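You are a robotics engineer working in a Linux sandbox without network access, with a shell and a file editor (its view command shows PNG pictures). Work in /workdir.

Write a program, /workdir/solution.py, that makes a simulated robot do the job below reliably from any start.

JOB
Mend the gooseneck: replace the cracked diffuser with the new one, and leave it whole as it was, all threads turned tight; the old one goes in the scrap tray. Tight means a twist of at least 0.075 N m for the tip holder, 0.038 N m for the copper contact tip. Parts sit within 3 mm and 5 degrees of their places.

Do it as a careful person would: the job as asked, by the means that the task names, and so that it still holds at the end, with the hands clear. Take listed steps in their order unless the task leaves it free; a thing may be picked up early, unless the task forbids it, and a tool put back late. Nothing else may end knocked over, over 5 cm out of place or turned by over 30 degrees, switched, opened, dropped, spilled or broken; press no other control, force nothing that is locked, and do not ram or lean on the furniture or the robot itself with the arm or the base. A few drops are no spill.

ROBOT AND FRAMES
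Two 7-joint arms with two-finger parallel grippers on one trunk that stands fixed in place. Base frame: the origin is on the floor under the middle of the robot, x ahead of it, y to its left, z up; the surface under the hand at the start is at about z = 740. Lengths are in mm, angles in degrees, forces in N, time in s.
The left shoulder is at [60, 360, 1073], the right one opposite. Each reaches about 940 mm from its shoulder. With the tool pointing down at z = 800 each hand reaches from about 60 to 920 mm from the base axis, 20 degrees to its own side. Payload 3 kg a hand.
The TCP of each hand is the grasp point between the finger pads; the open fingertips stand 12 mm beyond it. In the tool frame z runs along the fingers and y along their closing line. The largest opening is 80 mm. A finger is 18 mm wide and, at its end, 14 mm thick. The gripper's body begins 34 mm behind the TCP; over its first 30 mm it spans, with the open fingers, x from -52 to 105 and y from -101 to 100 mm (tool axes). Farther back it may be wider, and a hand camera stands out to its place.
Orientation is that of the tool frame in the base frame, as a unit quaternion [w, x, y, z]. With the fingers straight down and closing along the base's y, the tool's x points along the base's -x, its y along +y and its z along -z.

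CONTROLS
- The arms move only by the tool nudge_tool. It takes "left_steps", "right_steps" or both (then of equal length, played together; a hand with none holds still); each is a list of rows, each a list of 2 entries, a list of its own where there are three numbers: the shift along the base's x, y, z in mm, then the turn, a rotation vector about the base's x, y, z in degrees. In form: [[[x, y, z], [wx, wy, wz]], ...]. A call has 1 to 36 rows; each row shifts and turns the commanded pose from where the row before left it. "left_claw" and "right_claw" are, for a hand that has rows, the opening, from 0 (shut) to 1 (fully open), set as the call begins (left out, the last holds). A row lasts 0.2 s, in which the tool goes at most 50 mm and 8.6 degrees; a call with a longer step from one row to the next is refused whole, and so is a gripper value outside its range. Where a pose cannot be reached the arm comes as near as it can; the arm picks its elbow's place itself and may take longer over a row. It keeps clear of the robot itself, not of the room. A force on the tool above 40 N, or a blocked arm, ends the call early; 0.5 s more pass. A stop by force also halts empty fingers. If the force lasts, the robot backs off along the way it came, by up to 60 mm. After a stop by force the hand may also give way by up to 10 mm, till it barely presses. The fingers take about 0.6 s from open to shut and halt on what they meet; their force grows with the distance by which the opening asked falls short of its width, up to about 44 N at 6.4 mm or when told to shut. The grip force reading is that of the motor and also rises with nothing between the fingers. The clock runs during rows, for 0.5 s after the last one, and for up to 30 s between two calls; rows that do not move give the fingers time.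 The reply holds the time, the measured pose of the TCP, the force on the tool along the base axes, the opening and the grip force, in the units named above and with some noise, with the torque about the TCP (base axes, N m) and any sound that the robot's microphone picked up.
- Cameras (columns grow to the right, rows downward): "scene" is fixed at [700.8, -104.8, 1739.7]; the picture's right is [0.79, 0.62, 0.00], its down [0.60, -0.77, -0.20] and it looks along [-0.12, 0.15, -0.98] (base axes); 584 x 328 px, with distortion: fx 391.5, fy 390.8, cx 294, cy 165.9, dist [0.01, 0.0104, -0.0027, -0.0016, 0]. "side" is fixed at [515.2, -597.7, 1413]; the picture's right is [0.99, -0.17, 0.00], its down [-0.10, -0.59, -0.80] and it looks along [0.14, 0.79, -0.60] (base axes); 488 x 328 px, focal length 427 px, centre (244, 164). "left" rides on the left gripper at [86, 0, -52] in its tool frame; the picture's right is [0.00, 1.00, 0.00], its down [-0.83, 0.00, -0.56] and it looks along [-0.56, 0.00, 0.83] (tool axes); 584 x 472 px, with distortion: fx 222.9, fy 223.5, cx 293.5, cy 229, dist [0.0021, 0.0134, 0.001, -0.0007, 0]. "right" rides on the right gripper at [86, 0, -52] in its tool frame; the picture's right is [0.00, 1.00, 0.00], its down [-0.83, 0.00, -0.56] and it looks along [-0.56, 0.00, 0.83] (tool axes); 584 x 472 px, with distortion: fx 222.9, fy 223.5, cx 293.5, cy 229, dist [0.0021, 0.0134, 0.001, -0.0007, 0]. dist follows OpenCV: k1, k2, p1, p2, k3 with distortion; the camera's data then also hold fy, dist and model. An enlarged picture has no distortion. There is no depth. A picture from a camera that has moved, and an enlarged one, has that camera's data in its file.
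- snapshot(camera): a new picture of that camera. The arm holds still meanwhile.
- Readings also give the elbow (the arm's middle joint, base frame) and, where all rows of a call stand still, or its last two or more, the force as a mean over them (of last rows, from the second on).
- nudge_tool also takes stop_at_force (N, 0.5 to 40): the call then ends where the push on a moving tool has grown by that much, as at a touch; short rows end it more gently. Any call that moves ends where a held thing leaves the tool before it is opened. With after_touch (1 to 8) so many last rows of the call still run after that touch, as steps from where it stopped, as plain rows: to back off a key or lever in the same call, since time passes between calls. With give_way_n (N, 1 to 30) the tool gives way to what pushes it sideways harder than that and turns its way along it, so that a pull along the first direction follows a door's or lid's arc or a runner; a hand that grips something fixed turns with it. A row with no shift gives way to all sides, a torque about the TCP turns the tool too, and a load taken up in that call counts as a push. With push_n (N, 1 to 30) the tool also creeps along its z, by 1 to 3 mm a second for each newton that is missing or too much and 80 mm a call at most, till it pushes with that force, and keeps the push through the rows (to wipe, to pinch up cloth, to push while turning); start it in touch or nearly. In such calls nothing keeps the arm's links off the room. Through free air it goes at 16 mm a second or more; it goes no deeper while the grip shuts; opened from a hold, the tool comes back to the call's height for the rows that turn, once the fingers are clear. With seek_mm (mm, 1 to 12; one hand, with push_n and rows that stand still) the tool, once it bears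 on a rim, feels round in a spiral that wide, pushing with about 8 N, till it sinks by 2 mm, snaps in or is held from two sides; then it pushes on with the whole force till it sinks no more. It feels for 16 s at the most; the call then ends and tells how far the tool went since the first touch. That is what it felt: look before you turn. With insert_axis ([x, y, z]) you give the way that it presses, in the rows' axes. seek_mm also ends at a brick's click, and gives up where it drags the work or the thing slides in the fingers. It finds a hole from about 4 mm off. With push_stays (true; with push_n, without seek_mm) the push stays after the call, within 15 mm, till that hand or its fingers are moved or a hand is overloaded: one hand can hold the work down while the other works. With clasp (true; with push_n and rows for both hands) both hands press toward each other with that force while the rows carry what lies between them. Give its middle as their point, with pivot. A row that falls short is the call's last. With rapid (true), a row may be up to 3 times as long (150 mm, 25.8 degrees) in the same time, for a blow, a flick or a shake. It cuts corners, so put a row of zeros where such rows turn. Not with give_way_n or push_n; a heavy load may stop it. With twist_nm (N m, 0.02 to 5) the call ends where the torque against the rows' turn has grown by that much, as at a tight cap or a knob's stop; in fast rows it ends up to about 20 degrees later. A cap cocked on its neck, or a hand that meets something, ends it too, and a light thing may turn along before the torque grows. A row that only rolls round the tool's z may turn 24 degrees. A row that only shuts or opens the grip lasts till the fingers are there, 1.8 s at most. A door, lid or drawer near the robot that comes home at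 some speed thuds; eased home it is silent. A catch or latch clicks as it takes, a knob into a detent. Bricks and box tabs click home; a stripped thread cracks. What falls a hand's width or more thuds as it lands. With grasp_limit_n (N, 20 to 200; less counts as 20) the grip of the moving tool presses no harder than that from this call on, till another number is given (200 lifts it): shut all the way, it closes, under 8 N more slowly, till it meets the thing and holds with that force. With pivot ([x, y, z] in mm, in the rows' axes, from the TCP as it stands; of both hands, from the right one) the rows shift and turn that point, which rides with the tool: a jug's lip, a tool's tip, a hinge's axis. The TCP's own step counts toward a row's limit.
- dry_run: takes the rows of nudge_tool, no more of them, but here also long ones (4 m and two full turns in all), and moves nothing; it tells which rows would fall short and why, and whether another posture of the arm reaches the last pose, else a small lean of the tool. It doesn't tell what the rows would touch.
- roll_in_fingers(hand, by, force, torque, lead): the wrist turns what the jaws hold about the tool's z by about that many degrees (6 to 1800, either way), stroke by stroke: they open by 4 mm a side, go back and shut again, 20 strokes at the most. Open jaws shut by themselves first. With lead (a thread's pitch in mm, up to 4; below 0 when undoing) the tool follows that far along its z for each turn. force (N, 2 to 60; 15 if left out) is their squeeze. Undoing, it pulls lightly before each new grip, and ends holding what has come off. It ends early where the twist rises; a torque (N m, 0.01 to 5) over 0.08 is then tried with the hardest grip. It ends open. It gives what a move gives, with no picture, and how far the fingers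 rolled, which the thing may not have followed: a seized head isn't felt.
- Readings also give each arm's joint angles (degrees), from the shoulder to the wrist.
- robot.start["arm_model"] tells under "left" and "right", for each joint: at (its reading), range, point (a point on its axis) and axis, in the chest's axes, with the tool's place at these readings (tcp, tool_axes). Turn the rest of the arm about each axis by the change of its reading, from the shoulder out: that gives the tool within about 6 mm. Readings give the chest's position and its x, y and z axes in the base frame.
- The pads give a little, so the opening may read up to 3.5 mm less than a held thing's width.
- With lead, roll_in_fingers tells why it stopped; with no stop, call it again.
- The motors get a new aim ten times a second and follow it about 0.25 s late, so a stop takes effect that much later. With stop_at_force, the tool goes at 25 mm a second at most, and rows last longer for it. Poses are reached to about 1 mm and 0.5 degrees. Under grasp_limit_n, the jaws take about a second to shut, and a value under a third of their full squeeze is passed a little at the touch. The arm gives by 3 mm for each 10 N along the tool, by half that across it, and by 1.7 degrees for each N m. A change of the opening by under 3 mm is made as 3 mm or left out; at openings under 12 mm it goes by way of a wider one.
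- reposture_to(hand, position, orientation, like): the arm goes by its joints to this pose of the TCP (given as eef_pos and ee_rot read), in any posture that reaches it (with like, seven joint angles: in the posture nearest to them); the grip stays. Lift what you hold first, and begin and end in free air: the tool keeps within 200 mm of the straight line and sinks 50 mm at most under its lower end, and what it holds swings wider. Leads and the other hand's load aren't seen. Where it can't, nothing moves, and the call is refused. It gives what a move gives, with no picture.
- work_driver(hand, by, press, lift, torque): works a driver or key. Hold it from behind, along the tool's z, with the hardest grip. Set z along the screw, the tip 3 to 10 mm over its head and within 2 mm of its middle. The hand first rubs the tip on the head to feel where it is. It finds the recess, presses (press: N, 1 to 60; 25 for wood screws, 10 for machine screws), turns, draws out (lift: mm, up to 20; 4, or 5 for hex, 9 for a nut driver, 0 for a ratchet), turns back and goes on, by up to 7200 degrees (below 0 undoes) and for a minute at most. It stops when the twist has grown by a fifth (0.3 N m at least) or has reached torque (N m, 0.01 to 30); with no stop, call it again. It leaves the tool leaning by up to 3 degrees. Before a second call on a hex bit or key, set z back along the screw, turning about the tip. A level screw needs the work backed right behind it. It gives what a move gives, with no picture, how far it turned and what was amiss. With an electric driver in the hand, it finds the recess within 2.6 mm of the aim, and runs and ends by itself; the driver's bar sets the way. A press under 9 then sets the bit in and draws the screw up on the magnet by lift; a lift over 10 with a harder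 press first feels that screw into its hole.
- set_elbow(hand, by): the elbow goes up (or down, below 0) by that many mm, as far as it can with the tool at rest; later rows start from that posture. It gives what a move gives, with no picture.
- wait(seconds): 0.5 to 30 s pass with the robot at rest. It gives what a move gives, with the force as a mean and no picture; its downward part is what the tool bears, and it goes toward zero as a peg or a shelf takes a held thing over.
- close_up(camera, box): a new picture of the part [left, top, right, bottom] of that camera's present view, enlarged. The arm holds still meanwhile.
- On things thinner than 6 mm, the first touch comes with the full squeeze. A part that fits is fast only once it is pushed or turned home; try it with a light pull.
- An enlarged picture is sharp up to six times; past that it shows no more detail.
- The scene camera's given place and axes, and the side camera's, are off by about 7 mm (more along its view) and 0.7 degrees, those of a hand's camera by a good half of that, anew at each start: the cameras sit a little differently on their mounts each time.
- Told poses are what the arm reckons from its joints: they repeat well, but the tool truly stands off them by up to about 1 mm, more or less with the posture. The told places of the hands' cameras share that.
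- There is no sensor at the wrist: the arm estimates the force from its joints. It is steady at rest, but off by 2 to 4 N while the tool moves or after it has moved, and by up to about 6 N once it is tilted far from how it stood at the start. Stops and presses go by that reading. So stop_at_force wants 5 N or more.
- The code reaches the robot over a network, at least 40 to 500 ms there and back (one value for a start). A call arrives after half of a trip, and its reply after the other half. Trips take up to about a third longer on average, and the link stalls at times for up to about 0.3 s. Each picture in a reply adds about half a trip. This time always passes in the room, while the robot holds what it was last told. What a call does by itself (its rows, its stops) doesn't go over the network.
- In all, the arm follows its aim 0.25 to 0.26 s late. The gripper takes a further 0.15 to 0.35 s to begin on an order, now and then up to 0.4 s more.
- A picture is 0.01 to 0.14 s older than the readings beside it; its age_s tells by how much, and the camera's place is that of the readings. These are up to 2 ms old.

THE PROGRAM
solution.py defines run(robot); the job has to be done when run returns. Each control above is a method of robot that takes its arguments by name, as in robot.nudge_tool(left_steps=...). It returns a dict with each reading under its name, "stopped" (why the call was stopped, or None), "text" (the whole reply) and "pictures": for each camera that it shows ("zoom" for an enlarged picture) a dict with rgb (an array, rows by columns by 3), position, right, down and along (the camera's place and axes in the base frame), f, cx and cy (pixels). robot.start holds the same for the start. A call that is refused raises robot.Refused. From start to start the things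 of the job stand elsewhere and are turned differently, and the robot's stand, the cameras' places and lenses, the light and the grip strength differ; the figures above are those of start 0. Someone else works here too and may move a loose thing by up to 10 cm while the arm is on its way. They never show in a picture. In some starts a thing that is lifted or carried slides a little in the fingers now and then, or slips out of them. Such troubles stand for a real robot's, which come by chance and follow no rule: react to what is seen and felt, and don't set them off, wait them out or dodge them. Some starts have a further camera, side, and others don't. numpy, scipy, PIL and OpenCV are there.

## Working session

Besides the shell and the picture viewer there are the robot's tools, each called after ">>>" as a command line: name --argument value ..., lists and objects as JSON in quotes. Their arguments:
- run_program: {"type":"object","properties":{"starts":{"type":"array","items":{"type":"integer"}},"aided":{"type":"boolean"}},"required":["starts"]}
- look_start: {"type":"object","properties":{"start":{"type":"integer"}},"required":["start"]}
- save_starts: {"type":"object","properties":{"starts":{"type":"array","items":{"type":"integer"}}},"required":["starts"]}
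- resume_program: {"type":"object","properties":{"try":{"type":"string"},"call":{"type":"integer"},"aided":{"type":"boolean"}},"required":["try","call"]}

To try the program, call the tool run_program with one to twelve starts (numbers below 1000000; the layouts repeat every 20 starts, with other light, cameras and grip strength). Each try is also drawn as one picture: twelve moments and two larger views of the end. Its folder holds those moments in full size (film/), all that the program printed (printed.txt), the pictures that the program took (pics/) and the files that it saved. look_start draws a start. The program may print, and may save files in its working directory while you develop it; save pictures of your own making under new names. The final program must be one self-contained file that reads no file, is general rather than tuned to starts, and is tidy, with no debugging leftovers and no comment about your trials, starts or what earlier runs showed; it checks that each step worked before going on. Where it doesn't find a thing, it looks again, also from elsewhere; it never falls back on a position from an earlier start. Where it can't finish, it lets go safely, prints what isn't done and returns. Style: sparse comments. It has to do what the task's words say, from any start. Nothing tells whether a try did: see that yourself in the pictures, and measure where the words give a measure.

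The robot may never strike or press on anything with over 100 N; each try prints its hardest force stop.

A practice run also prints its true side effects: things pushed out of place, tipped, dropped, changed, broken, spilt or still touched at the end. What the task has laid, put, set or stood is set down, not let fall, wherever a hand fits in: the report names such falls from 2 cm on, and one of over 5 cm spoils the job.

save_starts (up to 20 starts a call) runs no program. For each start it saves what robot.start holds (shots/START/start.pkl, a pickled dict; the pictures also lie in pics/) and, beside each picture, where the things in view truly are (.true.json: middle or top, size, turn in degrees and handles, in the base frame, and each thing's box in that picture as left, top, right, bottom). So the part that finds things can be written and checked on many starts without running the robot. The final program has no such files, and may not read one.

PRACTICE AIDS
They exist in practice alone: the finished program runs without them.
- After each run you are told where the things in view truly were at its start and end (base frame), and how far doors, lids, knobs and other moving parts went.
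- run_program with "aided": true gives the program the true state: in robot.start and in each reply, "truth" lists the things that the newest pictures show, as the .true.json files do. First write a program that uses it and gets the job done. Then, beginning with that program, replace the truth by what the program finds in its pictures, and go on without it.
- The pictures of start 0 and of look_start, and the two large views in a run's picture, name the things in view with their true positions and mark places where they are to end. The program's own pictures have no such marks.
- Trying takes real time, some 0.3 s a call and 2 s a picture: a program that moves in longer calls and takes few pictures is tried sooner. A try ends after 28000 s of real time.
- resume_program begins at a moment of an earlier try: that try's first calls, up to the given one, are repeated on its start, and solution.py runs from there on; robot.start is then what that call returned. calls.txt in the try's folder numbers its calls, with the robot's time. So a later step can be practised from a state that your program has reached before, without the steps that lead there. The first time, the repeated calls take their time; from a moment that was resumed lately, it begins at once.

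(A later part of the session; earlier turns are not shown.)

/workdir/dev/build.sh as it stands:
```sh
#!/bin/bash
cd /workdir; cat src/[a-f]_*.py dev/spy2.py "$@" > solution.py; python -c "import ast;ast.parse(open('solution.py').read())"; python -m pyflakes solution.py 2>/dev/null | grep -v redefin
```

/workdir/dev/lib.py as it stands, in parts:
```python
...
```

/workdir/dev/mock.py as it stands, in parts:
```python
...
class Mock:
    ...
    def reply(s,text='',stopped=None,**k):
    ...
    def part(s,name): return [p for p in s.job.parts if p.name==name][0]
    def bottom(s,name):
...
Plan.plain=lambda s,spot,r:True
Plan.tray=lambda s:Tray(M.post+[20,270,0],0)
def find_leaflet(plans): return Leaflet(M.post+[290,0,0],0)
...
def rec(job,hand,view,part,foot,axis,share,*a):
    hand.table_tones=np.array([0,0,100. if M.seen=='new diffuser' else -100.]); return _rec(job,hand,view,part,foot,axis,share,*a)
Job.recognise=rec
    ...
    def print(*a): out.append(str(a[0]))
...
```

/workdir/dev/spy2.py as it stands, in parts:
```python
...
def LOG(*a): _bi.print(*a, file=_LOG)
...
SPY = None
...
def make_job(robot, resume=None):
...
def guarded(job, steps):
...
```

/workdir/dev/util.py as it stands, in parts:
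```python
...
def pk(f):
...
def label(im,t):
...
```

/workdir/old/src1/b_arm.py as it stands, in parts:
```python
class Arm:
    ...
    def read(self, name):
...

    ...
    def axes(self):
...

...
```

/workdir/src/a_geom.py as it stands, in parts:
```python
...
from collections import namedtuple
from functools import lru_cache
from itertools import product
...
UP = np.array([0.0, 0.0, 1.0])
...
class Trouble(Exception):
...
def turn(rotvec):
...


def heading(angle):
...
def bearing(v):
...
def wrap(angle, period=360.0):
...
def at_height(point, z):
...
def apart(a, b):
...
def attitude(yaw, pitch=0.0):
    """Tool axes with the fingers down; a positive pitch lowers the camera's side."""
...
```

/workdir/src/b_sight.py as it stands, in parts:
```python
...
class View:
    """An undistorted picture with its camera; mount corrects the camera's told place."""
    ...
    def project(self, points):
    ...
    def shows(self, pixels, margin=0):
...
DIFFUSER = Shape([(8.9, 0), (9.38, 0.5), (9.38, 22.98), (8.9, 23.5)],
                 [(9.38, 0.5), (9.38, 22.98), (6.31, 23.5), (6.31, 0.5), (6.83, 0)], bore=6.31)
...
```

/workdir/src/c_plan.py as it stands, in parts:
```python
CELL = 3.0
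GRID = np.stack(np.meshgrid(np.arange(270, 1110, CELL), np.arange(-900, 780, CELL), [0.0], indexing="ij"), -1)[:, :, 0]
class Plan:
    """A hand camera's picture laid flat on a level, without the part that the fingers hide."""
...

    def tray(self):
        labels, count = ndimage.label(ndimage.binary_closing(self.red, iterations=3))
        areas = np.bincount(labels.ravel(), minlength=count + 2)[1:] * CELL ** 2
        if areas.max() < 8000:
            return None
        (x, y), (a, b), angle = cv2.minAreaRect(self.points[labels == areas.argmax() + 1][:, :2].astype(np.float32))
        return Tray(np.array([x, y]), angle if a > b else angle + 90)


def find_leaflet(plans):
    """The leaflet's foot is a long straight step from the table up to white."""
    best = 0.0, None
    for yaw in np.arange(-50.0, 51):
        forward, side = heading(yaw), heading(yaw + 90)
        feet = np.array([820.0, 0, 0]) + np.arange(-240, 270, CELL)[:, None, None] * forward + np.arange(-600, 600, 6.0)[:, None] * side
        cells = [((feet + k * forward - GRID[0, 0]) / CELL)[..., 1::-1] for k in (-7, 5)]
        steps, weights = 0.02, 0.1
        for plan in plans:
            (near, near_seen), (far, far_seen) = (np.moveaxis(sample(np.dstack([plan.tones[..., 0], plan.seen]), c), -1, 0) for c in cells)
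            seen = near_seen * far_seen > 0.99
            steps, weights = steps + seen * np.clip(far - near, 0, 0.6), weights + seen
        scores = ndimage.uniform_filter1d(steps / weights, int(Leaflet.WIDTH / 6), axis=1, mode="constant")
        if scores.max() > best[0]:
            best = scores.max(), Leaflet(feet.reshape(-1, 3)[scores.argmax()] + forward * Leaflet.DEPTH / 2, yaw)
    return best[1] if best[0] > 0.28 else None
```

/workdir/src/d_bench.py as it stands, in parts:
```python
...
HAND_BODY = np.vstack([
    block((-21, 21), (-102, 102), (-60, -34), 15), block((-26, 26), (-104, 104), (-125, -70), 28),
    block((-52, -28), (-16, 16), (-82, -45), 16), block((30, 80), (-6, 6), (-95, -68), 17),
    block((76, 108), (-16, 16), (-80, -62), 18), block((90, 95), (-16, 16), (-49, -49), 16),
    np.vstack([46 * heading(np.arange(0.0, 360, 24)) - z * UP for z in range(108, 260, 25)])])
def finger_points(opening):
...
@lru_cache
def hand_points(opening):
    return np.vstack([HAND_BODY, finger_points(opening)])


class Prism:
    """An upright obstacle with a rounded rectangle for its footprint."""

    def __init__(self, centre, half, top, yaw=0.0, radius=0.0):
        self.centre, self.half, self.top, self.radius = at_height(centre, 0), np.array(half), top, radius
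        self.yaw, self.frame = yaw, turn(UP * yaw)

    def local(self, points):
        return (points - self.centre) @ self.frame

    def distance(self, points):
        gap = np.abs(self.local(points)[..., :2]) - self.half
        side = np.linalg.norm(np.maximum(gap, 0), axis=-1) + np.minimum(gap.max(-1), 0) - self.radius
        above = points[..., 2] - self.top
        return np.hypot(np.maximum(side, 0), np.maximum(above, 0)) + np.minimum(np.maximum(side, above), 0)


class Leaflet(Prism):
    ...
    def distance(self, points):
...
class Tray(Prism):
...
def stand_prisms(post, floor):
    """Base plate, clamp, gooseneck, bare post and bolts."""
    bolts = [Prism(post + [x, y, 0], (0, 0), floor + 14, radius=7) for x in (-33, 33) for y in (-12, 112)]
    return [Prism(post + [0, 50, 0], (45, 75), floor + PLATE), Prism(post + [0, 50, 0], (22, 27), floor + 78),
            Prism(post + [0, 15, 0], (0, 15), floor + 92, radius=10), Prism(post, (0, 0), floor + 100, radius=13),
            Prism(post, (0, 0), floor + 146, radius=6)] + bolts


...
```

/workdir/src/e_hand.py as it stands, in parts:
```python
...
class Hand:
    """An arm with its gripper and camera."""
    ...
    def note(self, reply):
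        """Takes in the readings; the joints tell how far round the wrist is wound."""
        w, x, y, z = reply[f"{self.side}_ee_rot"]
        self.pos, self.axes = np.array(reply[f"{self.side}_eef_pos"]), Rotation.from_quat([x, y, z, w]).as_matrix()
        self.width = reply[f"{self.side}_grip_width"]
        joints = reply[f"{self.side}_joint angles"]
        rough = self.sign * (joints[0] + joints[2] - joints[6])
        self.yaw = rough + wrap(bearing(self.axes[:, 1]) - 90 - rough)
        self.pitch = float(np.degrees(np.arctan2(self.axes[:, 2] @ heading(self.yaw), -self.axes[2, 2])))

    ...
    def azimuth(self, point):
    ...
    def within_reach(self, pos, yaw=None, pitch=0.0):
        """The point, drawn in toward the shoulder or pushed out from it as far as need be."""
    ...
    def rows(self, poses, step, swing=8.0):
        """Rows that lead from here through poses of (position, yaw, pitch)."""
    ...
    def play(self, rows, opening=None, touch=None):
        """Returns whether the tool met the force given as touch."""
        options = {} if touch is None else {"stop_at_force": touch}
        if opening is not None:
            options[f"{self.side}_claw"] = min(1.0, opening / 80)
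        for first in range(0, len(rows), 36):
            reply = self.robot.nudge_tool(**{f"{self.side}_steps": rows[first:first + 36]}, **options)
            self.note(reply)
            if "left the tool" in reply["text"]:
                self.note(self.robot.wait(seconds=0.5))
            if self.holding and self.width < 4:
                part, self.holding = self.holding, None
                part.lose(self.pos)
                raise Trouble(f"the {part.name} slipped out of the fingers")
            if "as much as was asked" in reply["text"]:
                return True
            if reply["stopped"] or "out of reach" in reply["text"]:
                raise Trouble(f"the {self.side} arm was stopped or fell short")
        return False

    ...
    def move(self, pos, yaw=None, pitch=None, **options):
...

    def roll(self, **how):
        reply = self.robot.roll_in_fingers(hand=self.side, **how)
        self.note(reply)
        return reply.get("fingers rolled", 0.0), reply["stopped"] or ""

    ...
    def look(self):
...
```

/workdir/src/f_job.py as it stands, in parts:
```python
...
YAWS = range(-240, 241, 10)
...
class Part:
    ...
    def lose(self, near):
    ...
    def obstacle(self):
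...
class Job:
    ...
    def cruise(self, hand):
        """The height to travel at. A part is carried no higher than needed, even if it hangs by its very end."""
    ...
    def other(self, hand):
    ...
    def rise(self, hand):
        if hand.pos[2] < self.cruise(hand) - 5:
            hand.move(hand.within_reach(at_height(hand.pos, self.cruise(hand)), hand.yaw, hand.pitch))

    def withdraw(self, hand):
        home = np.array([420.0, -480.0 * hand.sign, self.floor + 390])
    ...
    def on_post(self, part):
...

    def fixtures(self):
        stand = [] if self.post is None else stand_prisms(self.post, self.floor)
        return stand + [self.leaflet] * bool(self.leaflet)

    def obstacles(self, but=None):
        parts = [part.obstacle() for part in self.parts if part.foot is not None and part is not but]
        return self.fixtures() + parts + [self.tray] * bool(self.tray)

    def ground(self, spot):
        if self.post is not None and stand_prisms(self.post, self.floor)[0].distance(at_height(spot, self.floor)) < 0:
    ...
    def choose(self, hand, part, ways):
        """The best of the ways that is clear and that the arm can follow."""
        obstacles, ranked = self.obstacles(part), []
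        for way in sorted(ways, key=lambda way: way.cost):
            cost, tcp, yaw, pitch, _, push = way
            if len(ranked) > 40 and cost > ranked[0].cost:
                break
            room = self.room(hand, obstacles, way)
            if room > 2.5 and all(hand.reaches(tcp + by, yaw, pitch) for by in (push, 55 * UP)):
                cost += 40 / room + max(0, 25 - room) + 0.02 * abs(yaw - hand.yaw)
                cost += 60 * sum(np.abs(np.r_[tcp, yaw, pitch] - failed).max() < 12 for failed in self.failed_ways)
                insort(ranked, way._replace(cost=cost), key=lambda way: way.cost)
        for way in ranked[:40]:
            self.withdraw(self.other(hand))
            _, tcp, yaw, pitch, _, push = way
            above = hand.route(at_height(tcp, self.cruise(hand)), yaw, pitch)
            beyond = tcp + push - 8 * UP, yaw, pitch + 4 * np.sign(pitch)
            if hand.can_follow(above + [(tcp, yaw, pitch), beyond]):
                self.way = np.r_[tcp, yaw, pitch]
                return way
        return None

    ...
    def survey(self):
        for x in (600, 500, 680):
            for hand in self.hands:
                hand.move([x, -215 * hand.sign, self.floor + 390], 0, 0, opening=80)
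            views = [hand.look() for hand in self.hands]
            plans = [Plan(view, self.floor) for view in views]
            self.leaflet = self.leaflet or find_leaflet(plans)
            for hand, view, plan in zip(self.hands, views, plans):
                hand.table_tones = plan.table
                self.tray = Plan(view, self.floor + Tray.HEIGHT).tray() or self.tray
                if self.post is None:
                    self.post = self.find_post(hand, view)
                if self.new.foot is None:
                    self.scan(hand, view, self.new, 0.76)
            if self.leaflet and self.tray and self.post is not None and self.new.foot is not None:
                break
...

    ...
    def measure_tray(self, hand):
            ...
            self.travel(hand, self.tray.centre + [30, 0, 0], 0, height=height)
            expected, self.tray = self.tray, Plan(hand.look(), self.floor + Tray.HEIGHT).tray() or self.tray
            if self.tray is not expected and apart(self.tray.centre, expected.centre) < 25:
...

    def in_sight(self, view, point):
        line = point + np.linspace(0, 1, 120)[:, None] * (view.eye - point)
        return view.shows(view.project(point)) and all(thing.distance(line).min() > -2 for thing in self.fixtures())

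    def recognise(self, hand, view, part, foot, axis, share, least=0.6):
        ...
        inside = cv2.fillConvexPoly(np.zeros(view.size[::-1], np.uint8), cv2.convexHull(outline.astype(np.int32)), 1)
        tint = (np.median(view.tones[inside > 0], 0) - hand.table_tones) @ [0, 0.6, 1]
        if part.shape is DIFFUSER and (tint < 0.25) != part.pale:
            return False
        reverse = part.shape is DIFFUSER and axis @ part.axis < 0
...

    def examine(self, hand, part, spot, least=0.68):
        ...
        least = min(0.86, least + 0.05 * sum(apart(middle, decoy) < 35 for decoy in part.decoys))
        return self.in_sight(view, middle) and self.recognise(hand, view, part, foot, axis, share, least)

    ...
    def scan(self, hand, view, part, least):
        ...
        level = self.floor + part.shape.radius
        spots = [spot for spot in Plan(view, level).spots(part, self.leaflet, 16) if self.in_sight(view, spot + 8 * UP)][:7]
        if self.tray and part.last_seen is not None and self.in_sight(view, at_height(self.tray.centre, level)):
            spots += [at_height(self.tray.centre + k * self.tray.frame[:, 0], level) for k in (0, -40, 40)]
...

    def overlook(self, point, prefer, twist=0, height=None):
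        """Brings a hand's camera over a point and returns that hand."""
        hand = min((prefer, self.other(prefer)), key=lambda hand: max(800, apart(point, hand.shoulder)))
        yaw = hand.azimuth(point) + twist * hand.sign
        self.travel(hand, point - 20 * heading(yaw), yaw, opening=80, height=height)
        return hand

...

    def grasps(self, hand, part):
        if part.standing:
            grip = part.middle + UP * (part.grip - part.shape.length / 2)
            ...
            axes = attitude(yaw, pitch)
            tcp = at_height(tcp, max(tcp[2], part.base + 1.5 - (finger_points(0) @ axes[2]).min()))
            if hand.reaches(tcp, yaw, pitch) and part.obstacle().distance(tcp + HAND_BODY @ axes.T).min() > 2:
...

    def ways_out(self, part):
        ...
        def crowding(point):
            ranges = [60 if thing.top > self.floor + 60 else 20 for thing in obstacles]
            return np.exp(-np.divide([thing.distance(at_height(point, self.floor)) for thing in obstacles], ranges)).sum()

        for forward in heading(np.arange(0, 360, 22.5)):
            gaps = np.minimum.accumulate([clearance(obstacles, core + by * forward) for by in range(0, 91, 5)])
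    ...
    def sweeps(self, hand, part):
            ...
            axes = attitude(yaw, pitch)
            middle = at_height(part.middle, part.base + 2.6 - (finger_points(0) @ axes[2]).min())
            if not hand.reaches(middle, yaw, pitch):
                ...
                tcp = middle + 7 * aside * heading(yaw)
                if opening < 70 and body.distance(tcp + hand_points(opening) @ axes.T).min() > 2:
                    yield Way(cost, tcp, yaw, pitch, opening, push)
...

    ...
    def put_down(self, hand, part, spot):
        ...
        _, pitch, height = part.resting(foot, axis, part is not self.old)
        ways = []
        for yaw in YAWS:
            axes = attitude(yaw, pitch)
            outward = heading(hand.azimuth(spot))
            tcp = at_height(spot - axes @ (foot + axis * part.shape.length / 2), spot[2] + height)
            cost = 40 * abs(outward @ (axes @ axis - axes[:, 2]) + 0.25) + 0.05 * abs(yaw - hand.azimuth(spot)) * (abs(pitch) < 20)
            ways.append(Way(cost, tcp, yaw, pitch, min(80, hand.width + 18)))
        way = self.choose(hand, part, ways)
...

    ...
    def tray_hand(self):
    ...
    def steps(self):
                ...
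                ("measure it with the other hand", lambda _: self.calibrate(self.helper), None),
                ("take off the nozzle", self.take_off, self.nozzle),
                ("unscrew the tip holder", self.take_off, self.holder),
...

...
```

View /tmp/m.png

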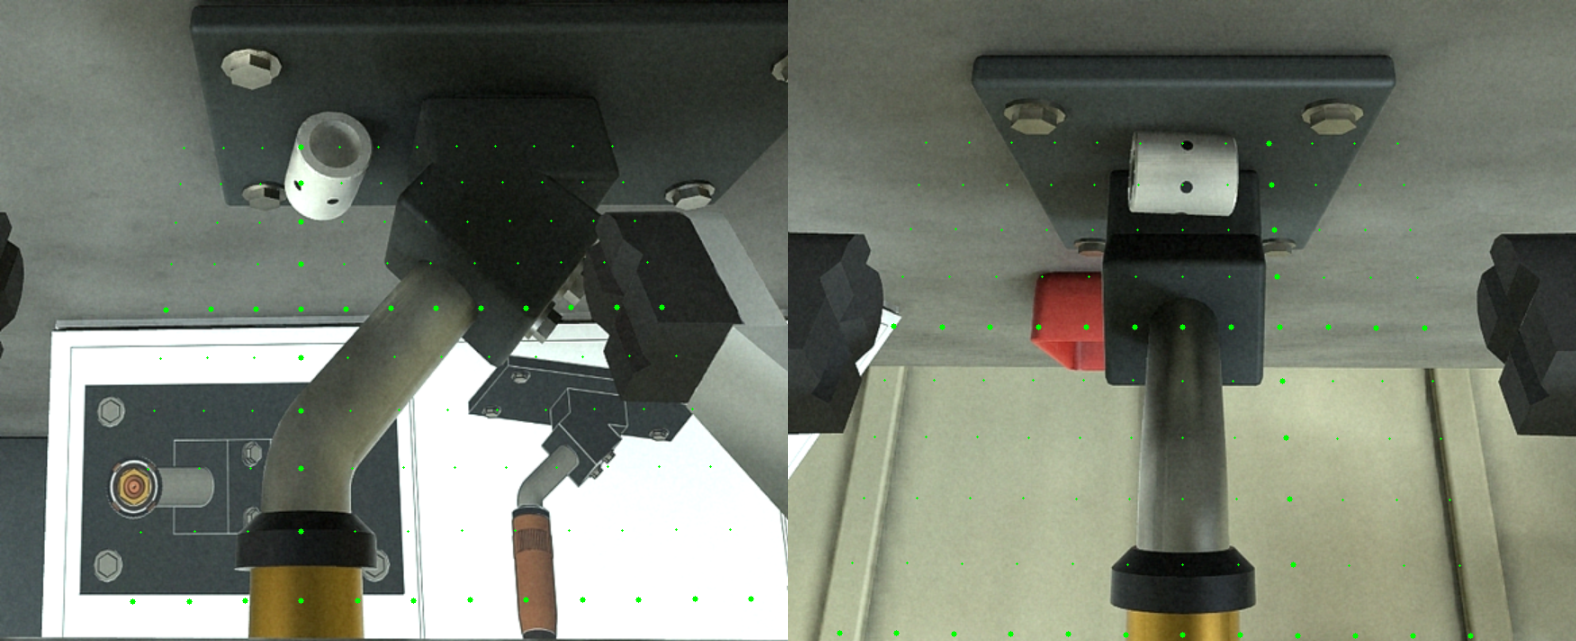

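```bash
cd /workdir && mkdir -p old/src4 && cp src/*.py old/src4/ && python - <<'E'
def sub(p,a,b,n=1):
    s=open(p).read(); assert s.count(a)==n,(p,a,s.count(a)); open(p,'w').write(s.replace(a,b))
J='src/f_job.py'; H='src/e_hand.py'; P='src/c_plan.py'; B='src/d_bench.py'
# A: lowest finger height
sub(J,"tcp = at_height(tcp, max(tcp[2], part.base + 1.5 - (finger_points(0) @ axes[2]).min()))","tcp = at_height(tcp, max(tcp[2], self.skimming(part, axes)))")
sub(J,"middle = at_height(part.middle, part.base + 2.6 - (finger_points(0) @ axes[2]).min())","middle = at_height(part.middle, self.skimming(part, axes) + 1)")
sub(J,"""    def grasps(self, hand, part):
""",'''    def skimming(self, part, axes):
        """The TCP's height at which the fingers just clear what the part rests on."""
        return max(part.base, self.floor) + 1.5 - (finger_points(0) @ axes[2]).min()

    def grasps(self, hand, part):
''')
# B: the fingers' closing way
sub(B,"""def hand_points(opening):
    return np.vstack([HAND_BODY, finger_points(opening)])
""",'''def hand_points(opening):
    """The hand, with the way that its fingers go as they close on a part."""
    return np.vstack([HAND_BODY] + [finger_points(gap) for gap in np.linspace(min(opening, 20), opening, 1 + int(opening / 24))])
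''')
sub(J,"if opening < 70 and body.distance(tcp + hand_points(opening) @ axes.T).min() > 2:","if opening < 70 and body.distance(tcp + HAND_BODY @ axes.T).min() > 2:")
# tint
sub(J,"""        tint = (np.median(view.tones[inside > 0], 0) - hand.table_tones) @ [0, 0.6, 1]
        if part.shape is DIFFUSER and (tint < 0.25) != part.pale:
""","""        redness = np.median(view.tones[inside > 0, 1]) - hand.table_tones[1]
        if part.shape is DIFFUSER and (redness < 0.145) != part.pale:
""")
# elbow
sub(H,"""        joints = reply[f"{self.side}_joint angles"]
        rough = self.sign * (joints[0] + joints[2] - joints[6])
""","""        self.joints = reply[f"{self.side}_joint angles"]
        rough = self.sign * (self.joints[0] + self.joints[2] - self.joints[6])
""")
sub(H,"""    def roll(self, **how):
""",'''    def raise_elbow(self):
        """A twisted upper arm would swing the elbow far out on the way home."""
        if abs(self.joints[2]) > 50:
            with suppress(self.robot.Refused):
                self.note(self.robot.set_elbow(hand=self.side, by=150))

    def roll(self, **how):
''')
sub('src/a_geom.py',"from functools","from contextlib import suppress\nfrom functools")
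sub(J,"""            hand.move(hand.within_reach(at_height(hand.pos, self.cruise(hand)), hand.yaw, hand.pitch))
""","""            hand.move(hand.within_reach(at_height(hand.pos, self.cruise(hand)), hand.yaw, hand.pitch))
        hand.raise_elbow()
""")
sub(J,"""        hand = min((prefer, self.other(prefer)), key=lambda hand: max(800, apart(point, hand.shoulder)))
""","""        hand = min((prefer, self.other(prefer)),
                   key=lambda hand: max(800, apart(point, hand.shoulder)) + 10 * max(42, hand.sign * hand.azimuth(point)))
""")
# tray
s=open(P).read(); i=s.index("    def tray(self):"); j=s.index("def find_leaflet")
s=s[:i].rstrip()+'''


def find_tray(view, floor):
    """What is red both at the rim's level and at the bench's is the tray's footprint."""
    red = Plan(view, floor + Tray.HEIGHT).red & Plan(view, floor).red
    labels, count = ndimage.label(ndimage.binary_closing(red, iterations=3))
    areas = np.bincount(labels.ravel(), minlength=count + 2)[1:] * CELL ** 2
    if areas.max() < 7000:
        return None
    (x, y), (a, b), angle = cv2.minAreaRect(GRID[labels == areas.argmax() + 1][:, :2].astype(np.float32))
    return Tray(np.array([x, y]), angle if a > b else angle + 90)


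'''+s[j:]
open(P,'w').write(s)
sub(J,"self.tray = Plan(view, self.floor + Tray.HEIGHT).tray() or self.tray\n                if","self.tray = find_tray(view, self.floor) or self.tray\n                if")
E
cat > /tmp/t.py <<'E'
exec(open('dev/lib.py').read())
import re
for run in sorted(glob.glob('runs/026_start4[0-7]')+glob.glob('runs/022_*')):
    log=open(run+'/log.txt').read(); cal=re.search(r'CAL left \[(.*?)\] \[(.*?)\]',log); calr=re.search(r'CAL right \[(.*?)\] \[(.*?)\]',log)
    out=[]
    for f in sorted(glob.glob(run+'/d/*_left.pk'))[:6]:
        d=pk(f); T=[t for t in d['truth'] or [] if t['name']=='scrap tray']
        n=int(f.split('/')[-1][:3]); v=View(d['pic'],np.array(cal[2].split(),float) if n>20 else None); t=find_tray(v,740)
        A=np.array(calr[1].split(),float)
        if t: out.append(f"{n}:{(t.centre-A-[20,270,0])[:2].round()} {wrap(t.yaw-90,180):.0f} eye{(v.eye-t.centre).round(-1).astype(int)}")
    print(run[-11:],' | '.join(out[:4]))
E
python /tmp/t.py
```

```text
022_start23 4:[1. 7.] 0 eye[-220  -50 1180] | 107:[-2. -0.] 0 eye[ -60    0 1050] | 116:[-2. -0.] 0 eye[ -50    0 1060]
022_start24 4:[-2.  5.] 0 eye[-160    0 1180] | 92:[1. 1.] 0 eye[ -50    0 1050] | 102:[1. 1.] 0 eye[ -50  -10 1050] | 214:[1. 1.] 0 eye[ -50    0 1050]
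022_start28 4:[-2.  0.] 0 eye[-160    0 1180] | 91:[-0. -1.] 0 eye[ -60    0 1050] | 100:[-0. -1.] 0 eye[ -60    0 1050] | 212:[-0. -1.] 0 eye[ -60    0 1050]
022_start30 4:[0. 7.] 0 eye[-170  100 1180] | 91:[-1.  1.] -2 eye[ -70    0 1060] | 100:[-1.  1.] 0 eye[ -60    0 1060] | 239:[-1.  1.] -2 eye[ -60    0 1060]
022_start31 4:[-3. -1.] 0 eye[-210  -50 1180] | 86:[-1. -3.] 0 eye[ -60    0 1060] | 96:[-1. -3.] 0 eye[ -60    0 1060] | 191:[-1. -3.] 0 eye[ -50    0 1060]
022_start32 4:[ 5. -3.] 0 eye[-170  -40 1180] | 91:[-2.  1.] 0 eye[ -60    0 1060] | 100:[-1.  1.] 0 eye[ -60    0 1070] | 199:[-1.  1.] 0 eye[ -60    0 1070]
022_start34 4:[3. 4.] -2 eye[-220   50 1180] | 110:[-1. -0.] 0 eye[ -60    0 1060] | 119:[ 0. -0.] 0 eye[ -60    0 1060] | 226:[-1. -0.] 0 eye[ -60    0 1060]
022_start35 4:[-3. -1.] 0 eye[-210   60 1180] | 111:[-2.  1.] 0 eye[ -60    0 1050] | 120:[-0.  1.] 0 eye[ -50    0 1050] | 212:[-0.  2.] 0 eye[ -50    0 1050]
022_start36 4:[2. 6.] 0 eye[-170    0 1180] | 87:[-1. -0.] 0 eye[ -50   10 1050] | 96:[ 0. -0.] 0 eye[ -50    0 1050] | 216:[ 0. -0.] 0 eye[ -50    0 1050]
022_start37 4:[ 6. -3.] -2 eye[-170  -90 1180] | 135:[ 0. -1.] 0 eye[ -50    0 1060] | 144:[ 0. -1.] 0 eye[ -50    0 1050] | 286:[ 0. -1.] 0 eye[ -50    0 1060]
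022_start38 4:[-5.  3.] 0 eye[-160    0 1180] | 124:[-2. -0.] 0 eye[ -60    0 1060] | 133:[-1. -0.] 0 eye[ -50    0 1060] | 281:[-1. -0.] 0 eye[ -50    0 1060]
022_start39 4:[4. 3.] 0 eye[-170 -100 1180] | 104:[3. 0.] 0 eye[ -60    0 1060] | 113:[3. 0.] 0 eye[ -60    0 1060]
026_start40 4:[ 7. -5.] -2 eye[-170   10 1180] | 112:[-0. -3.] 0 eye[ -60    0 1070] | 122:[-1. -3.] 0 eye[ -60    0 1070] | 322:[-1. -3.] 0 eye[ -60    0 1070]
026_start41 4:[1. 5.] 0 eye[-220  100 1180] | 137:[2. 2.] 0 eye[ -90   30 1150] | 162:[1. 1.] 0 eye[ -70    0 1060] | 172:[2. 1.] 0 eye[-110   40 1150]
026_start42 4:[-1. -5.] 0 eye[-160   10 1180] | 99:[0. 1.] 0 eye[-100 -140 1160] | 127:[ 0. -0.] 0 eye[ -60    0 1060] | 137:[0. 1.] 0 eye[ -60    0 1060]
026_start43 4:[ 4. -1.] 0 eye[-220  -40 1180] | 94:[-1.  2.] 0 eye[ -60    0 1060] | 104:[-1.  2.] 0 eye[ -60    0 1060] | 303:[-1.  2.] 0 eye[ -60    0 1060]
026_start44 4:[4. 7.] 0 eye[-170    0 1180] | 102:[-2.  2.] 0 eye[-460  250 1150] | 105:[-1.  4.] 0 eye[-100   10 1150] | 107:[3. 4.] 2 eye[  50   90 1150]
026_start45 4:[ 1. -2.] 0 eye[-170  -90 1180] | 121:[-2.  2.] 0 eye[ -60    0 1060] | 131:[-2.  2.] 0 eye[ -60    0 1060] | 331:[-2.  2.] 0 eye[ -60    0 1060]
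026_start46 4:[-1. -2.] 0 eye[-170  110 1180] | 102:[-2. -1.] 0 eye[ -60    0 1060] | 112:[-2. -1.] 0 eye[ -60    0 1060] | 282:[-2. -1.] 0 eye[ -60    0 1060]
026_start47 4:[-2.  4.] 0 eye[-160    0 1180] | 129:[ 1. -0.] 0 eye[ -60   10 1060] | 139:[1. 1.] 0 eye[ -60    0 1060] | 243:[ 1. -0.] 0 eye[ -50    0 1060]
```

```bash
cd /workdir && python - <<'E'
import re,glob
for f in sorted(glob.glob('runs/0[12][0-9]_*/log.txt')):
    L=open(f).read().split('\n'); tg=None; pg=None; prev=None; lastdrop=-99
    for i,l in enumerate(L):
        if '@@ DROP' in l: lastdrop=i
        m=re.match(r'  (\d+) t(\d+) (\w+) (\w) (.*?)\[(.*?)\] .* w([\d.]+) g(\d+)(.*)',l)
        if not m: continue
        t=int(m[2]); w=float(m[7])
        if ('_claw=0.0' in m[5] and w>5) or 'come off' in l: tg,pg,wg=t,m[6],w
        if 'left the tool' in l and i-lastdrop>8 and tg: print(f[5:-8],m[1],'dt',t-tg,'w',wg,'from',pg,'| prev',prev,'| at',m[6],m[9][:30])
        prev=m[6]
E
```

```text
017_start9 40 dt 3 w 13.6 from 659.6, -57.9, 906.5 | prev 659.6, -57.9, 906.5 | at 660.3, -60.6, 940.8  heard: thud | stopped in row 
020_start2 170 dt 4 w 18.3 from 484.9, -35.8, 755.9 | prev 485.1, -35.7, 776.2 | at 484.5, -36.2, 950.5  heard: thud | stopped in row 
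020_start2 291 dt 3 w 17.6 from 484.4, -34.8, 755.6 | prev 484.3, -35.1, 775.2 | at 484.8, -34.9, 912.9  stopped in row 5 (right hand)
022_start23 44 dt 4 w 25.7 from 711.3, -11.2, 895.3 | prev 711.2, -11.6, 914.2 | at 710.4, -10.8, 961.1  stopped in row 6 (right hand)
022_start23 65 dt 13 w 25.2 from 711.0, -10.4, 908.9 | prev 534.2, -136.9, 1005.0 | at 533.8, -135.3, 847.5  heard: thud | stopped in row 
022_start23 82 dt 4 w 13.8 from 710.6, -10.2, 904.4 | prev 710.7, -10.8, 923.8 | at 710.9, -10.7, 1005.6  heard: thud | stopped in row 
022_start30 136 dt 3 w 13.5 from 511.6, -234.2, 755.4 | prev 511.1, -234.2, 774.9 | at 510.8, -234.0, 960.2  heard: thud | stopped in row 
022_start37 221 dt 5 w 25.6 from 558.7, -210.2, 798.3 | prev 558.4, -210.3, 1005.2 | at 599.7, -107.3, 1006.0  heard: thud | stopped in row 
022_start38 211 dt 3 w 25.3 from 613.0, -409.2, 798.9 | prev 613.2, -408.8, 818.7 | at 612.6, -409.3, 933.9  stopped in row 5 (right hand)
022_start39 174 dt 3 w 17.5 from 504.2, -207.0, 755.5 | prev 504.1, -207.5, 775.2 | at 503.5, -207.2, 941.4  stopped in row 6 (right hand)
026_start43 122 dt 3 w 18.4 from 696.0, -170.6, 754.7 | prev 696.4, -170.6, 774.8 | at 696.0, -170.6, 906.4  stopped in row 5 (right hand)
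026_start44 87 dt 7 w 13.7 from 659.6, -60.3, 904.9 | prev 659.7, -60.8, 949.1 | at 550.1, -92.3, 949.8  heard: thud | stopped in row 
```

```bash
cd /workdir && cat > dev/ed.py <<'E'
def sub(p,a,b,n=1):
    s=open(p).read(); assert s.count(a)==n,(p,a,s.count(a)); open(p,'w').write(s.replace(a,b))
J='src/f_job.py'; H='src/e_hand.py'; P='src/c_plan.py'; B='src/d_bench.py'; G='src/a_geom.py'; S='src/b_sight.py'
E
python - <<'E'
exec(open('dev/ed.py').read())
sub(J,"self.tray, Plan(hand.look(), self.floor + Tray.HEIGHT).tray() or self.tray","self.tray, find_tray(hand.look(), self.floor) or self.tray")
sub(J,"""                ("take off the nozzle",""","""                ("measure the scrap tray", lambda _: self.measure_tray(self.tray_hand()), None),
                ("take off the nozzle",""")
sub(B,'''    """An upright obstacle with a rounded rectangle for its footprint."""

    def __init__(self, centre, half, top, yaw=0.0, radius=0.0):
        self.centre, self.half, self.top, self.radius = at_height(centre, 0), np.array(half), top, radius
        self.yaw, self.frame = yaw, turn(UP * yaw)
''','''    """An upright obstacle with a rounded rectangle for its footprint; one can see through under its bottom."""

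    def __init__(self, centre, half, top, yaw=0.0, radius=0.0, bottom=0.0):
        self.centre, self.half, self.top, self.radius = at_height(centre, 0), np.array(half), top, radius
        self.yaw, self.frame, self.bottom = yaw, turn(UP * yaw), bottom
''')
sub(B,'''Prism(post + [0, 50, 0], (22, 27), floor + 78),
            Prism(post + [0, 15, 0], (0, 15), floor + 92, radius=10), Prism(post, (0, 0), floor + 100, radius=13),
            Prism(post, (0, 0), floor + 146, radius=6)] + bolts''','''Prism(post + [0, 48, 0], (20, 27), floor + 70),
            Prism(post + [0, 12, 0], (0, 12), floor + 82, radius=9, bottom=floor + 45),
            Prism(post, (0, 0), floor + 116, radius=12, bottom=floor + 85),
            Prism(post, (0, 0), floor + 146, radius=6, bottom=floor + 85)] + bolts''')
sub(J,'''    def in_sight(self, view, point):
        line = point + np.linspace(0, 1, 120)[:, None] * (view.eye - point)
        return view.shows(view.project(point)) and all(thing.distance(line).min() > -2 for thing in self.fixtures())
''','''    def in_sight(self, view, point, part):
        line = point + np.linspace(0, 1, 120)[:, None] * (view.eye - point)
        things = [thing for thing in self.obstacles(part) if thing is not self.tray]
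        hidden = any(np.any((thing.distance(line) < -2) & (line[:, 2] > thing.bottom)) for thing in things)
        return view.shows(view.project(point)) and not hidden
''')
sub(J,"self.in_sight(view, middle)","self.in_sight(view, middle, part)")
sub(J,"self.in_sight(view, spot + 8 * UP)]","self.in_sight(view, spot + 8 * UP, part)]")
sub(J,"self.in_sight(view, at_height(self.tray.centre, level)):","self.in_sight(view, at_height(self.tray.centre, level), part):")
sub(J,'''    def fixtures(self):
        stand = [] if self.post is None else stand_prisms(self.post, self.floor)
        return stand + [self.leaflet] * bool(self.leaflet)

    def obstacles(self, but=None):
        parts = [part.obstacle() for part in self.parts if part.foot is not None and part is not but]
        return self.fixtures() + parts + [self.tray] * bool(self.tray)
''','''    def obstacles(self, but=None):
        stand = [] if self.post is None else stand_prisms(self.post, self.floor)
        parts = [part.obstacle() for part in self.parts if part.foot is not None and part is not but]
        return stand + parts + [thing for thing in (self.leaflet, self.tray) if thing]
''')
sub(J,'''            ranges = [60 if thing.top > self.floor + 60 else 20 for thing in obstacles]
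            return np.exp(-np.divide([thing.distance(at_height(point, self.floor)) for thing in obstacles], ranges)).sum()
''','''            ranges = [60 if thing.top > self.floor + 60 else 20 for thing in obstacles]
            near = np.exp(-np.divide([thing.distance(at_height(point, self.floor)) for thing in obstacles], ranges)).sum()
            return near + np.exp(max(self.post[0] - 220 - point[0], abs(point[1] - self.post[1]) - 420) / 30)
''')
sub('dev/mock.py',"Plan.tray=lambda s:Tray(M.post+[20,270,0],0)","def find_tray(view,floor): return Tray(M.post+[20,270,0],90)")
sub('dev/mock.py',"hand.table_tones=np.array([0,0,100. if M.seen=='new diffuser' else -100.])","hand.table_tones=np.array([0,100. if M.seen=='new diffuser' else -100.,0])")
E
grep -n "fixtures" src/*.py dev/*.py
cat > dev/drop.py <<'E'
import random as _rnd
_play, _take = Hand.play, Job.take
LEFT = None
def _taking(job, hand, part, tcp):
    global LEFT
    LEFT = RNG.uniform(30, 260) if DROPS[part.name] < 2 and sum(DROPS.values()) < 5 and RNG.random() < PDROP else None
    return _take(job, hand, part, tcp)
def _dropping(hand, rows, opening=None, touch=None):
    global LEFT
    job, part = SPY.job, hand.holding
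    if part and LEFT is not None and touch is None and opening is None:
        gone = np.cumsum([np.linalg.norm(r[0]) for r in rows])
        if gone[-1] > LEFT:
            k = int(np.argmax(gone > LEFT)); LEFT = None; DROPS[part.name] += 1
            if k: _play(hand, rows[:k])
            hand.holding = None; LOG('@@ DROP', part.name, hand.pos - at_height(job.post, job.floor))
            _play(hand, rows[k:k + 3], opening=hand.width + 6); part.lose(hand.pos)
            raise Trouble(f"the {part.name} slipped out of the fingers")
        LEFT -= gone[-1]
    return _play(hand, rows, opening, touch)
Hand.play, Job.take = _dropping, _taking
PDROP = 0.55
def run(robot):
    global RNG, DROPS
    RNG = _rnd.Random(int(robot.start['pictures']['left']['rgb'].sum())); job = make_job(robot); DROPS = {p.name: 0 for p in job.parts}; guarded(job, job.steps())
E
cat > dev/ev.sh <<'E'
#!/bin/bash
# usage: ev.sh RUNPREFIX : drops, landing places and troubles
for d in /workdir/runs/$1*; do echo "== $(basename $d)"; python - $d <<'P'
import re,sys,numpy as np
n=0; post=None; want=None; last=None
for l in open(sys.argv[1]+'/log.txt'):
    m=re.match(r'  (\d+) ',l)
    if m: n=int(m[1])
    m=re.match(r'\s+CAL right \[(.*?)\]',l)
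    if m: post=np.array(m[1].split(),float)+[0,0,740]
    if 'leant' in l or 'limit at 40' in l or 'out of reach' in l: print('  ',n,'**',re.sub(r'.* g\d+ ','',l.strip())[:110])
    if l.startswith('@@'): em=re.search(r'\[.*\]',l)[0]
    if l.startswith('!!!'):
        if 'slipped' in l: want=(n,l[8:].split(' slipped')[0],locals().pop('em','real'))
        elif l!=last: print('  ',n,l[4:110].strip())
        last=l
    m=re.match(r'\s+REC (.*?) True ([\d.]+).*TRUE \[(.*?)\] tilt (\d+)',l)
    if m and want and m[1]==want[1]: print('  ',want[0],'slip',want[1],want[2],'-> found',n,m[2],(np.array(m[3].split(','),float)-post).round().astype(int),'tilt',m[4]); want=None
    if 'WAY' in l and not l.strip().endswith('None') and '[0., 0., 0.]' not in l: print('  ',n,'sweep',re.sub(r'np.float64|array|\s+|(?<=\.\d)\d+','',l[9:])[:120])
if want: print('  ',want,'never found')
P
done
E
chmod +x dev/ev.sh; export OMP_NUM_THREADS=1 OPENBLAS_NUM_THREADS=1; timeout 200 python dev/mock.py 0 3 0.25; dev/build.sh dev/drop.py
```

```text
0 FAIL 37 drops 0 sweeps 0 ['Not done: take off the nozzle; unscrew the tip holder; put the cracked diffuser in the scrap tray; fit the new diffuser; screw the tip holder tight; tighten the contact tip; push the nozzle home; see that the cracked diffuser is still in the tray.', 'no hand can get at the nozzle'] {'nozzle': (array([  0.,   0., 837.]), array([0., 0., 1.])), 'tip holder': (array([  0. ,   0. , 879.5]), array([0., 0., 1.])), 'cracked diffuser': (array([  0. ,   0. , 855.5]), array([0., 0., 1.])), 'new diffuser': (array([ 47., -82., 740.]), array([0., 0., 1.]))}
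1 FAIL 37 drops 0 sweeps 0 ['Not done: take off the nozzle; unscrew the tip holder; put the cracked diffuser in the scrap tray; fit the new diffuser; screw the tip holder tight; tighten the contact tip; push the nozzle home; see that the cracked diffuser is still in the tray.', 'no hand can get at the nozzle'] {'nozzle': (array([  0.,   0., 837.]), array([0., 0., 1.])), 'tip holder': (array([  0. ,   0. , 879.5]), array([0., 0., 1.])), 'cracked diffuser': (array([  0. ,   0. , 855.5]), array([0., 0., 1.])), 'new diffuser': (array([ -25., -104.,  740.]), array([0., 0., 1.]))}
2 FAIL 37 drops 0 sweeps 0 ['Not done: take off the nozzle; unscrew the tip holder; put the cracked diffuser in the scrap tray; fit the new diffuser; screw the tip holder tight; tighten the contact tip; push the nozzle home; see that the cracked diffuser is still in the tray.', 'no hand can get at the nozzle'] {'nozzle': (array([  0.,   0., 837.]), array([0., 0., 1.])), 'tip holder': (array([  0. ,   0. , 879.5]), array([0., 0., 1.])), 'cracked diffuser': (array([  0. ,   0. , 855.5]), array([0., 0., 1.])), 'new diffuser': (array([130.,  -1., 740.]), array([0., 0., 1.]))}
```

```bash
cd /workdir && python - <<'E'
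exec(open('dev/ed.py').read())
sub(J,'''        obstacles, ranked = self.obstacles(part), []
''','''        obstacles, ranked = self.obstacles(part), []
        if self.on_post(part):
            obstacles = [thing for thing in obstacles if apart(thing.centre, self.post) > 20]
''')
E
export OMP_NUM_THREADS=1 OPENBLAS_NUM_THREADS=1; V=1 timeout 200 python dev/mock.py 0 2 0.25 | cut -c1-150; dev/build.sh dev/drop.py
```

```text
38 r nozzle [ 0.  0. 97.] [0. 0. 1.] -> (1, array([  0.,  -0., 156.]), 0, 0, array([0., 0., 0.])) 0.1s
51 r nozzle held [-0. -0.  1.] -> (10, array([ -75., -200.,   59.]), 10, np.float64(0.0), array([0., 0., 0.])) 0.1s
59 r tip holder [  0.   0. 140.] [0. 0. 1.] -> (1, array([  0.,  -0., 156.]), 10, 0, array([0., 0., 0.])) 0.1s
71 r tip holder held [-0. -0.  1.] -> (11, array([-150.,  -50.,   16.]), 30, np.float64(0.0), array([0., 0., 0.])) 0.1s
80 l cracked diffuser [  0.   0. 116.] [0. 0. 1.] -> (1, array([  0.,  -0., 132.]), 0, 0, array([0., 0., 0.])) 0.1s
93 l cracked diffuser held [-0. -0.  1.] -> (20, array([ 20., 270.,  21.]), 0, np.float64(0.0), array([0., 0., 0.])) 0.1s
107 r new diffuser [ 47. -82.   0.] [0. 0. 1.] -> (2, array([ 47., -82.,  16.]), 80, 0, array([0., 0., 0.])) 0.1s
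129 r tip holder [-150.  -50.    1.] [0. 0. 1.] -> (1, array([-150.,  -50.,   16.]), 30, 0, array([0., 0., 0.])) 0.1s
161 r nozzle [ -75. -200.    1.] [0. 0. 1.] -> (0, array([ -75., -200.,   59.]), 10, 0, array([0., 0., 0.])) 0.1s
0 OK 187 drops 0 sweeps 0 [] 
38 r nozzle [ 0.  0. 97.] [0. 0. 1.] -> (1, array([  0.,  -0., 156.]), 0, 0, array([0., 0., 0.])) 0.1s
56 r tip holder [  0.   0. 140.] [0. 0. 1.] -> (1, array([  0.,  -0., 156.]), 20, 0, array([0., 0., 0.])) 0.1s
73 l cracked diffuser [  0.   0. 116.] [0. 0. 1.] -> None 0.0s
74 r cracked diffuser [  0.   0. 116.] [0. 0. 1.] -> (1, array([  0.,  -0., 132.]), 20, 0, array([0., 0., 0.])) 0.1s
87 r cracked diffuser held [-0.  0.  1.] -> (11, array([-200.,  -50.,   17.]), 20, np.float64(0.0), array([0., 0., 0.])) 0.1s
99 l cracked diffuser [-202.  -58.   10.] [0.99 0.16 0.  ] -> (1, array([-185.,  -56.,   14.]), 9, 0, array([0., 0., 0.])) 0.1s
117 l cracked diffuser [-235. -154.   10.] [-0.15 -0.99  0.  ] -> (12, array([-238., -172.,   16.]), -99, 16, array([0., 0., 0.])) 0.0s
129 l cracked diffuser held [ 0.96  0.   -0.28] -> (36, array([ 14., 268.,  20.]), -160, np.float64(16.0), array([0., 0., 0.])) 0.1s
143 r new diffuser [ -25. -104.    0.] [0. 0. 1.] -> (8, array([ -25., -104.,   16.]), -60, 0, array([0., 0., 0.])) 0.2s
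165 r tip holder [-90.  31.  10.] [ 0.99  0.01 -0.13] -> (84, array([-71.,  31.,  16.]), 1, 16, array([0., 0., 0.])) 0.1s
177 r tip holder held [ 0.92  0.   -0.4 ] -> (9, array([  26., -176.,   16.]), 110, np.float64(16.0), array([0., 0., 0.])) 0.1s
187 r tip holder [  32. -194.   10.] [-0.34  0.93 -0.13] -> (62, array([  26., -176.,   14.]), -70, 0, array([0., 0., 0.])) 0.1s
199 r tip holder held [-0.99 -0.   -0.13] -> (8, array([  25., -174.,   14.]), 80, np.float64(0.0), array([0., 0., 0.])) 0.1s
209 r tip holder [  29. -155.   10.] [-0.17 -0.98 -0.13] -> (42, array([  24., -180.,   17.]), 80, 32, array([0., 0., 0.])) 0.1s
221 r tip holder held [-0.91  0.    0.41] -> (11, array([  25., -185.,   26.]), -90, np.float64(-61.0), array([0., 0., 0.])) 0.1s
231 r tip holder [  25. -175.    1.] [0. 0. 1.] -> (1, array([  25., -175.,   16.]), -10, 0, array([0., 0., 0.])) 0.1s
263 r nozzle [-81. -88.  13.] [0.83 0.56 0.  ] -> (80, array([-52., -68.,  14.]), 34, 0, array([0., 0., 0.])) 0.0s
275 r nozzle held [ 1. -0.  0.] -> (10, array([ -74., -207.,   14.]), 100, np.float64(0.0), array([0., 0., 0.])) 0.1s
285 r nozzle [ -68. -241.   13.] [-0.17  0.98  0.  ] -> (24, array([ -77., -190.,   17.]), -80, 32, array([0., 0., 0.])) 0.1s
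297 r nozzle held [-0.85 -0.    0.53] -> (5, array([ -76., -197.,   53.]), 110, np.float64(-58.0), array([0., 0., 0.])) 0.1s
307 r nozzle [ -75. -200.    1.] [0. 0. 1.] -> (0, array([ -75., -200.,   59.]), 0, 0, array([0., 0., 0.])) 0.1s
1 OK 333 drops 4 sweeps 0 [] 
```

```bash
cd /workdir && python - <<'E'
exec(open('dev/ed.py').read())
sub(J,'''        ways = []
        for yaw in YAWS:
            axes = attitude(yaw, pitch)
            outward = heading(hand.azimuth(spot))
            tcp = at_height(spot - axes @ (foot + axis * part.shape.length / 2), spot[2] + height)
            cost = 40 * abs(outward @ (axes @ axis - axes[:, 2]) + 0.25) + 0.05 * abs(yaw - hand.azimuth(spot)) * (abs(pitch) < 20)
''','''        ways, outward, away = [], heading(hand.azimuth(spot)), heading(bearing(spot - self.post))
        for yaw in YAWS:
            axes = attitude(yaw, pitch)
            tcp = at_height(spot - axes @ (foot + axis * part.shape.length / 2), spot[2] + height)
            # A hand leans best sideways with its wrist away from the post, now or when it takes a lying part again.
            lean = axes @ axis - axes[:, 2]
            cost = 40 * abs(outward @ lean + 0.2) - 15 * away @ lean + 0.05 * abs(yaw - hand.azimuth(spot)) * (abs(pitch) < 20)
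''')
E
export OMP_NUM_THREADS=1 OPENBLAS_NUM_THREADS=1; dev/build.sh dev/drop.py; nohup bash -c 'for s in $(seq 0 30); do timeout 240 python dev/mock.py $s $((s+1)) 0.25 | cut -c1-250 || echo $s timeout; done' > /tmp/m1.txt 2>&1 &
```

```text
(no output)
```

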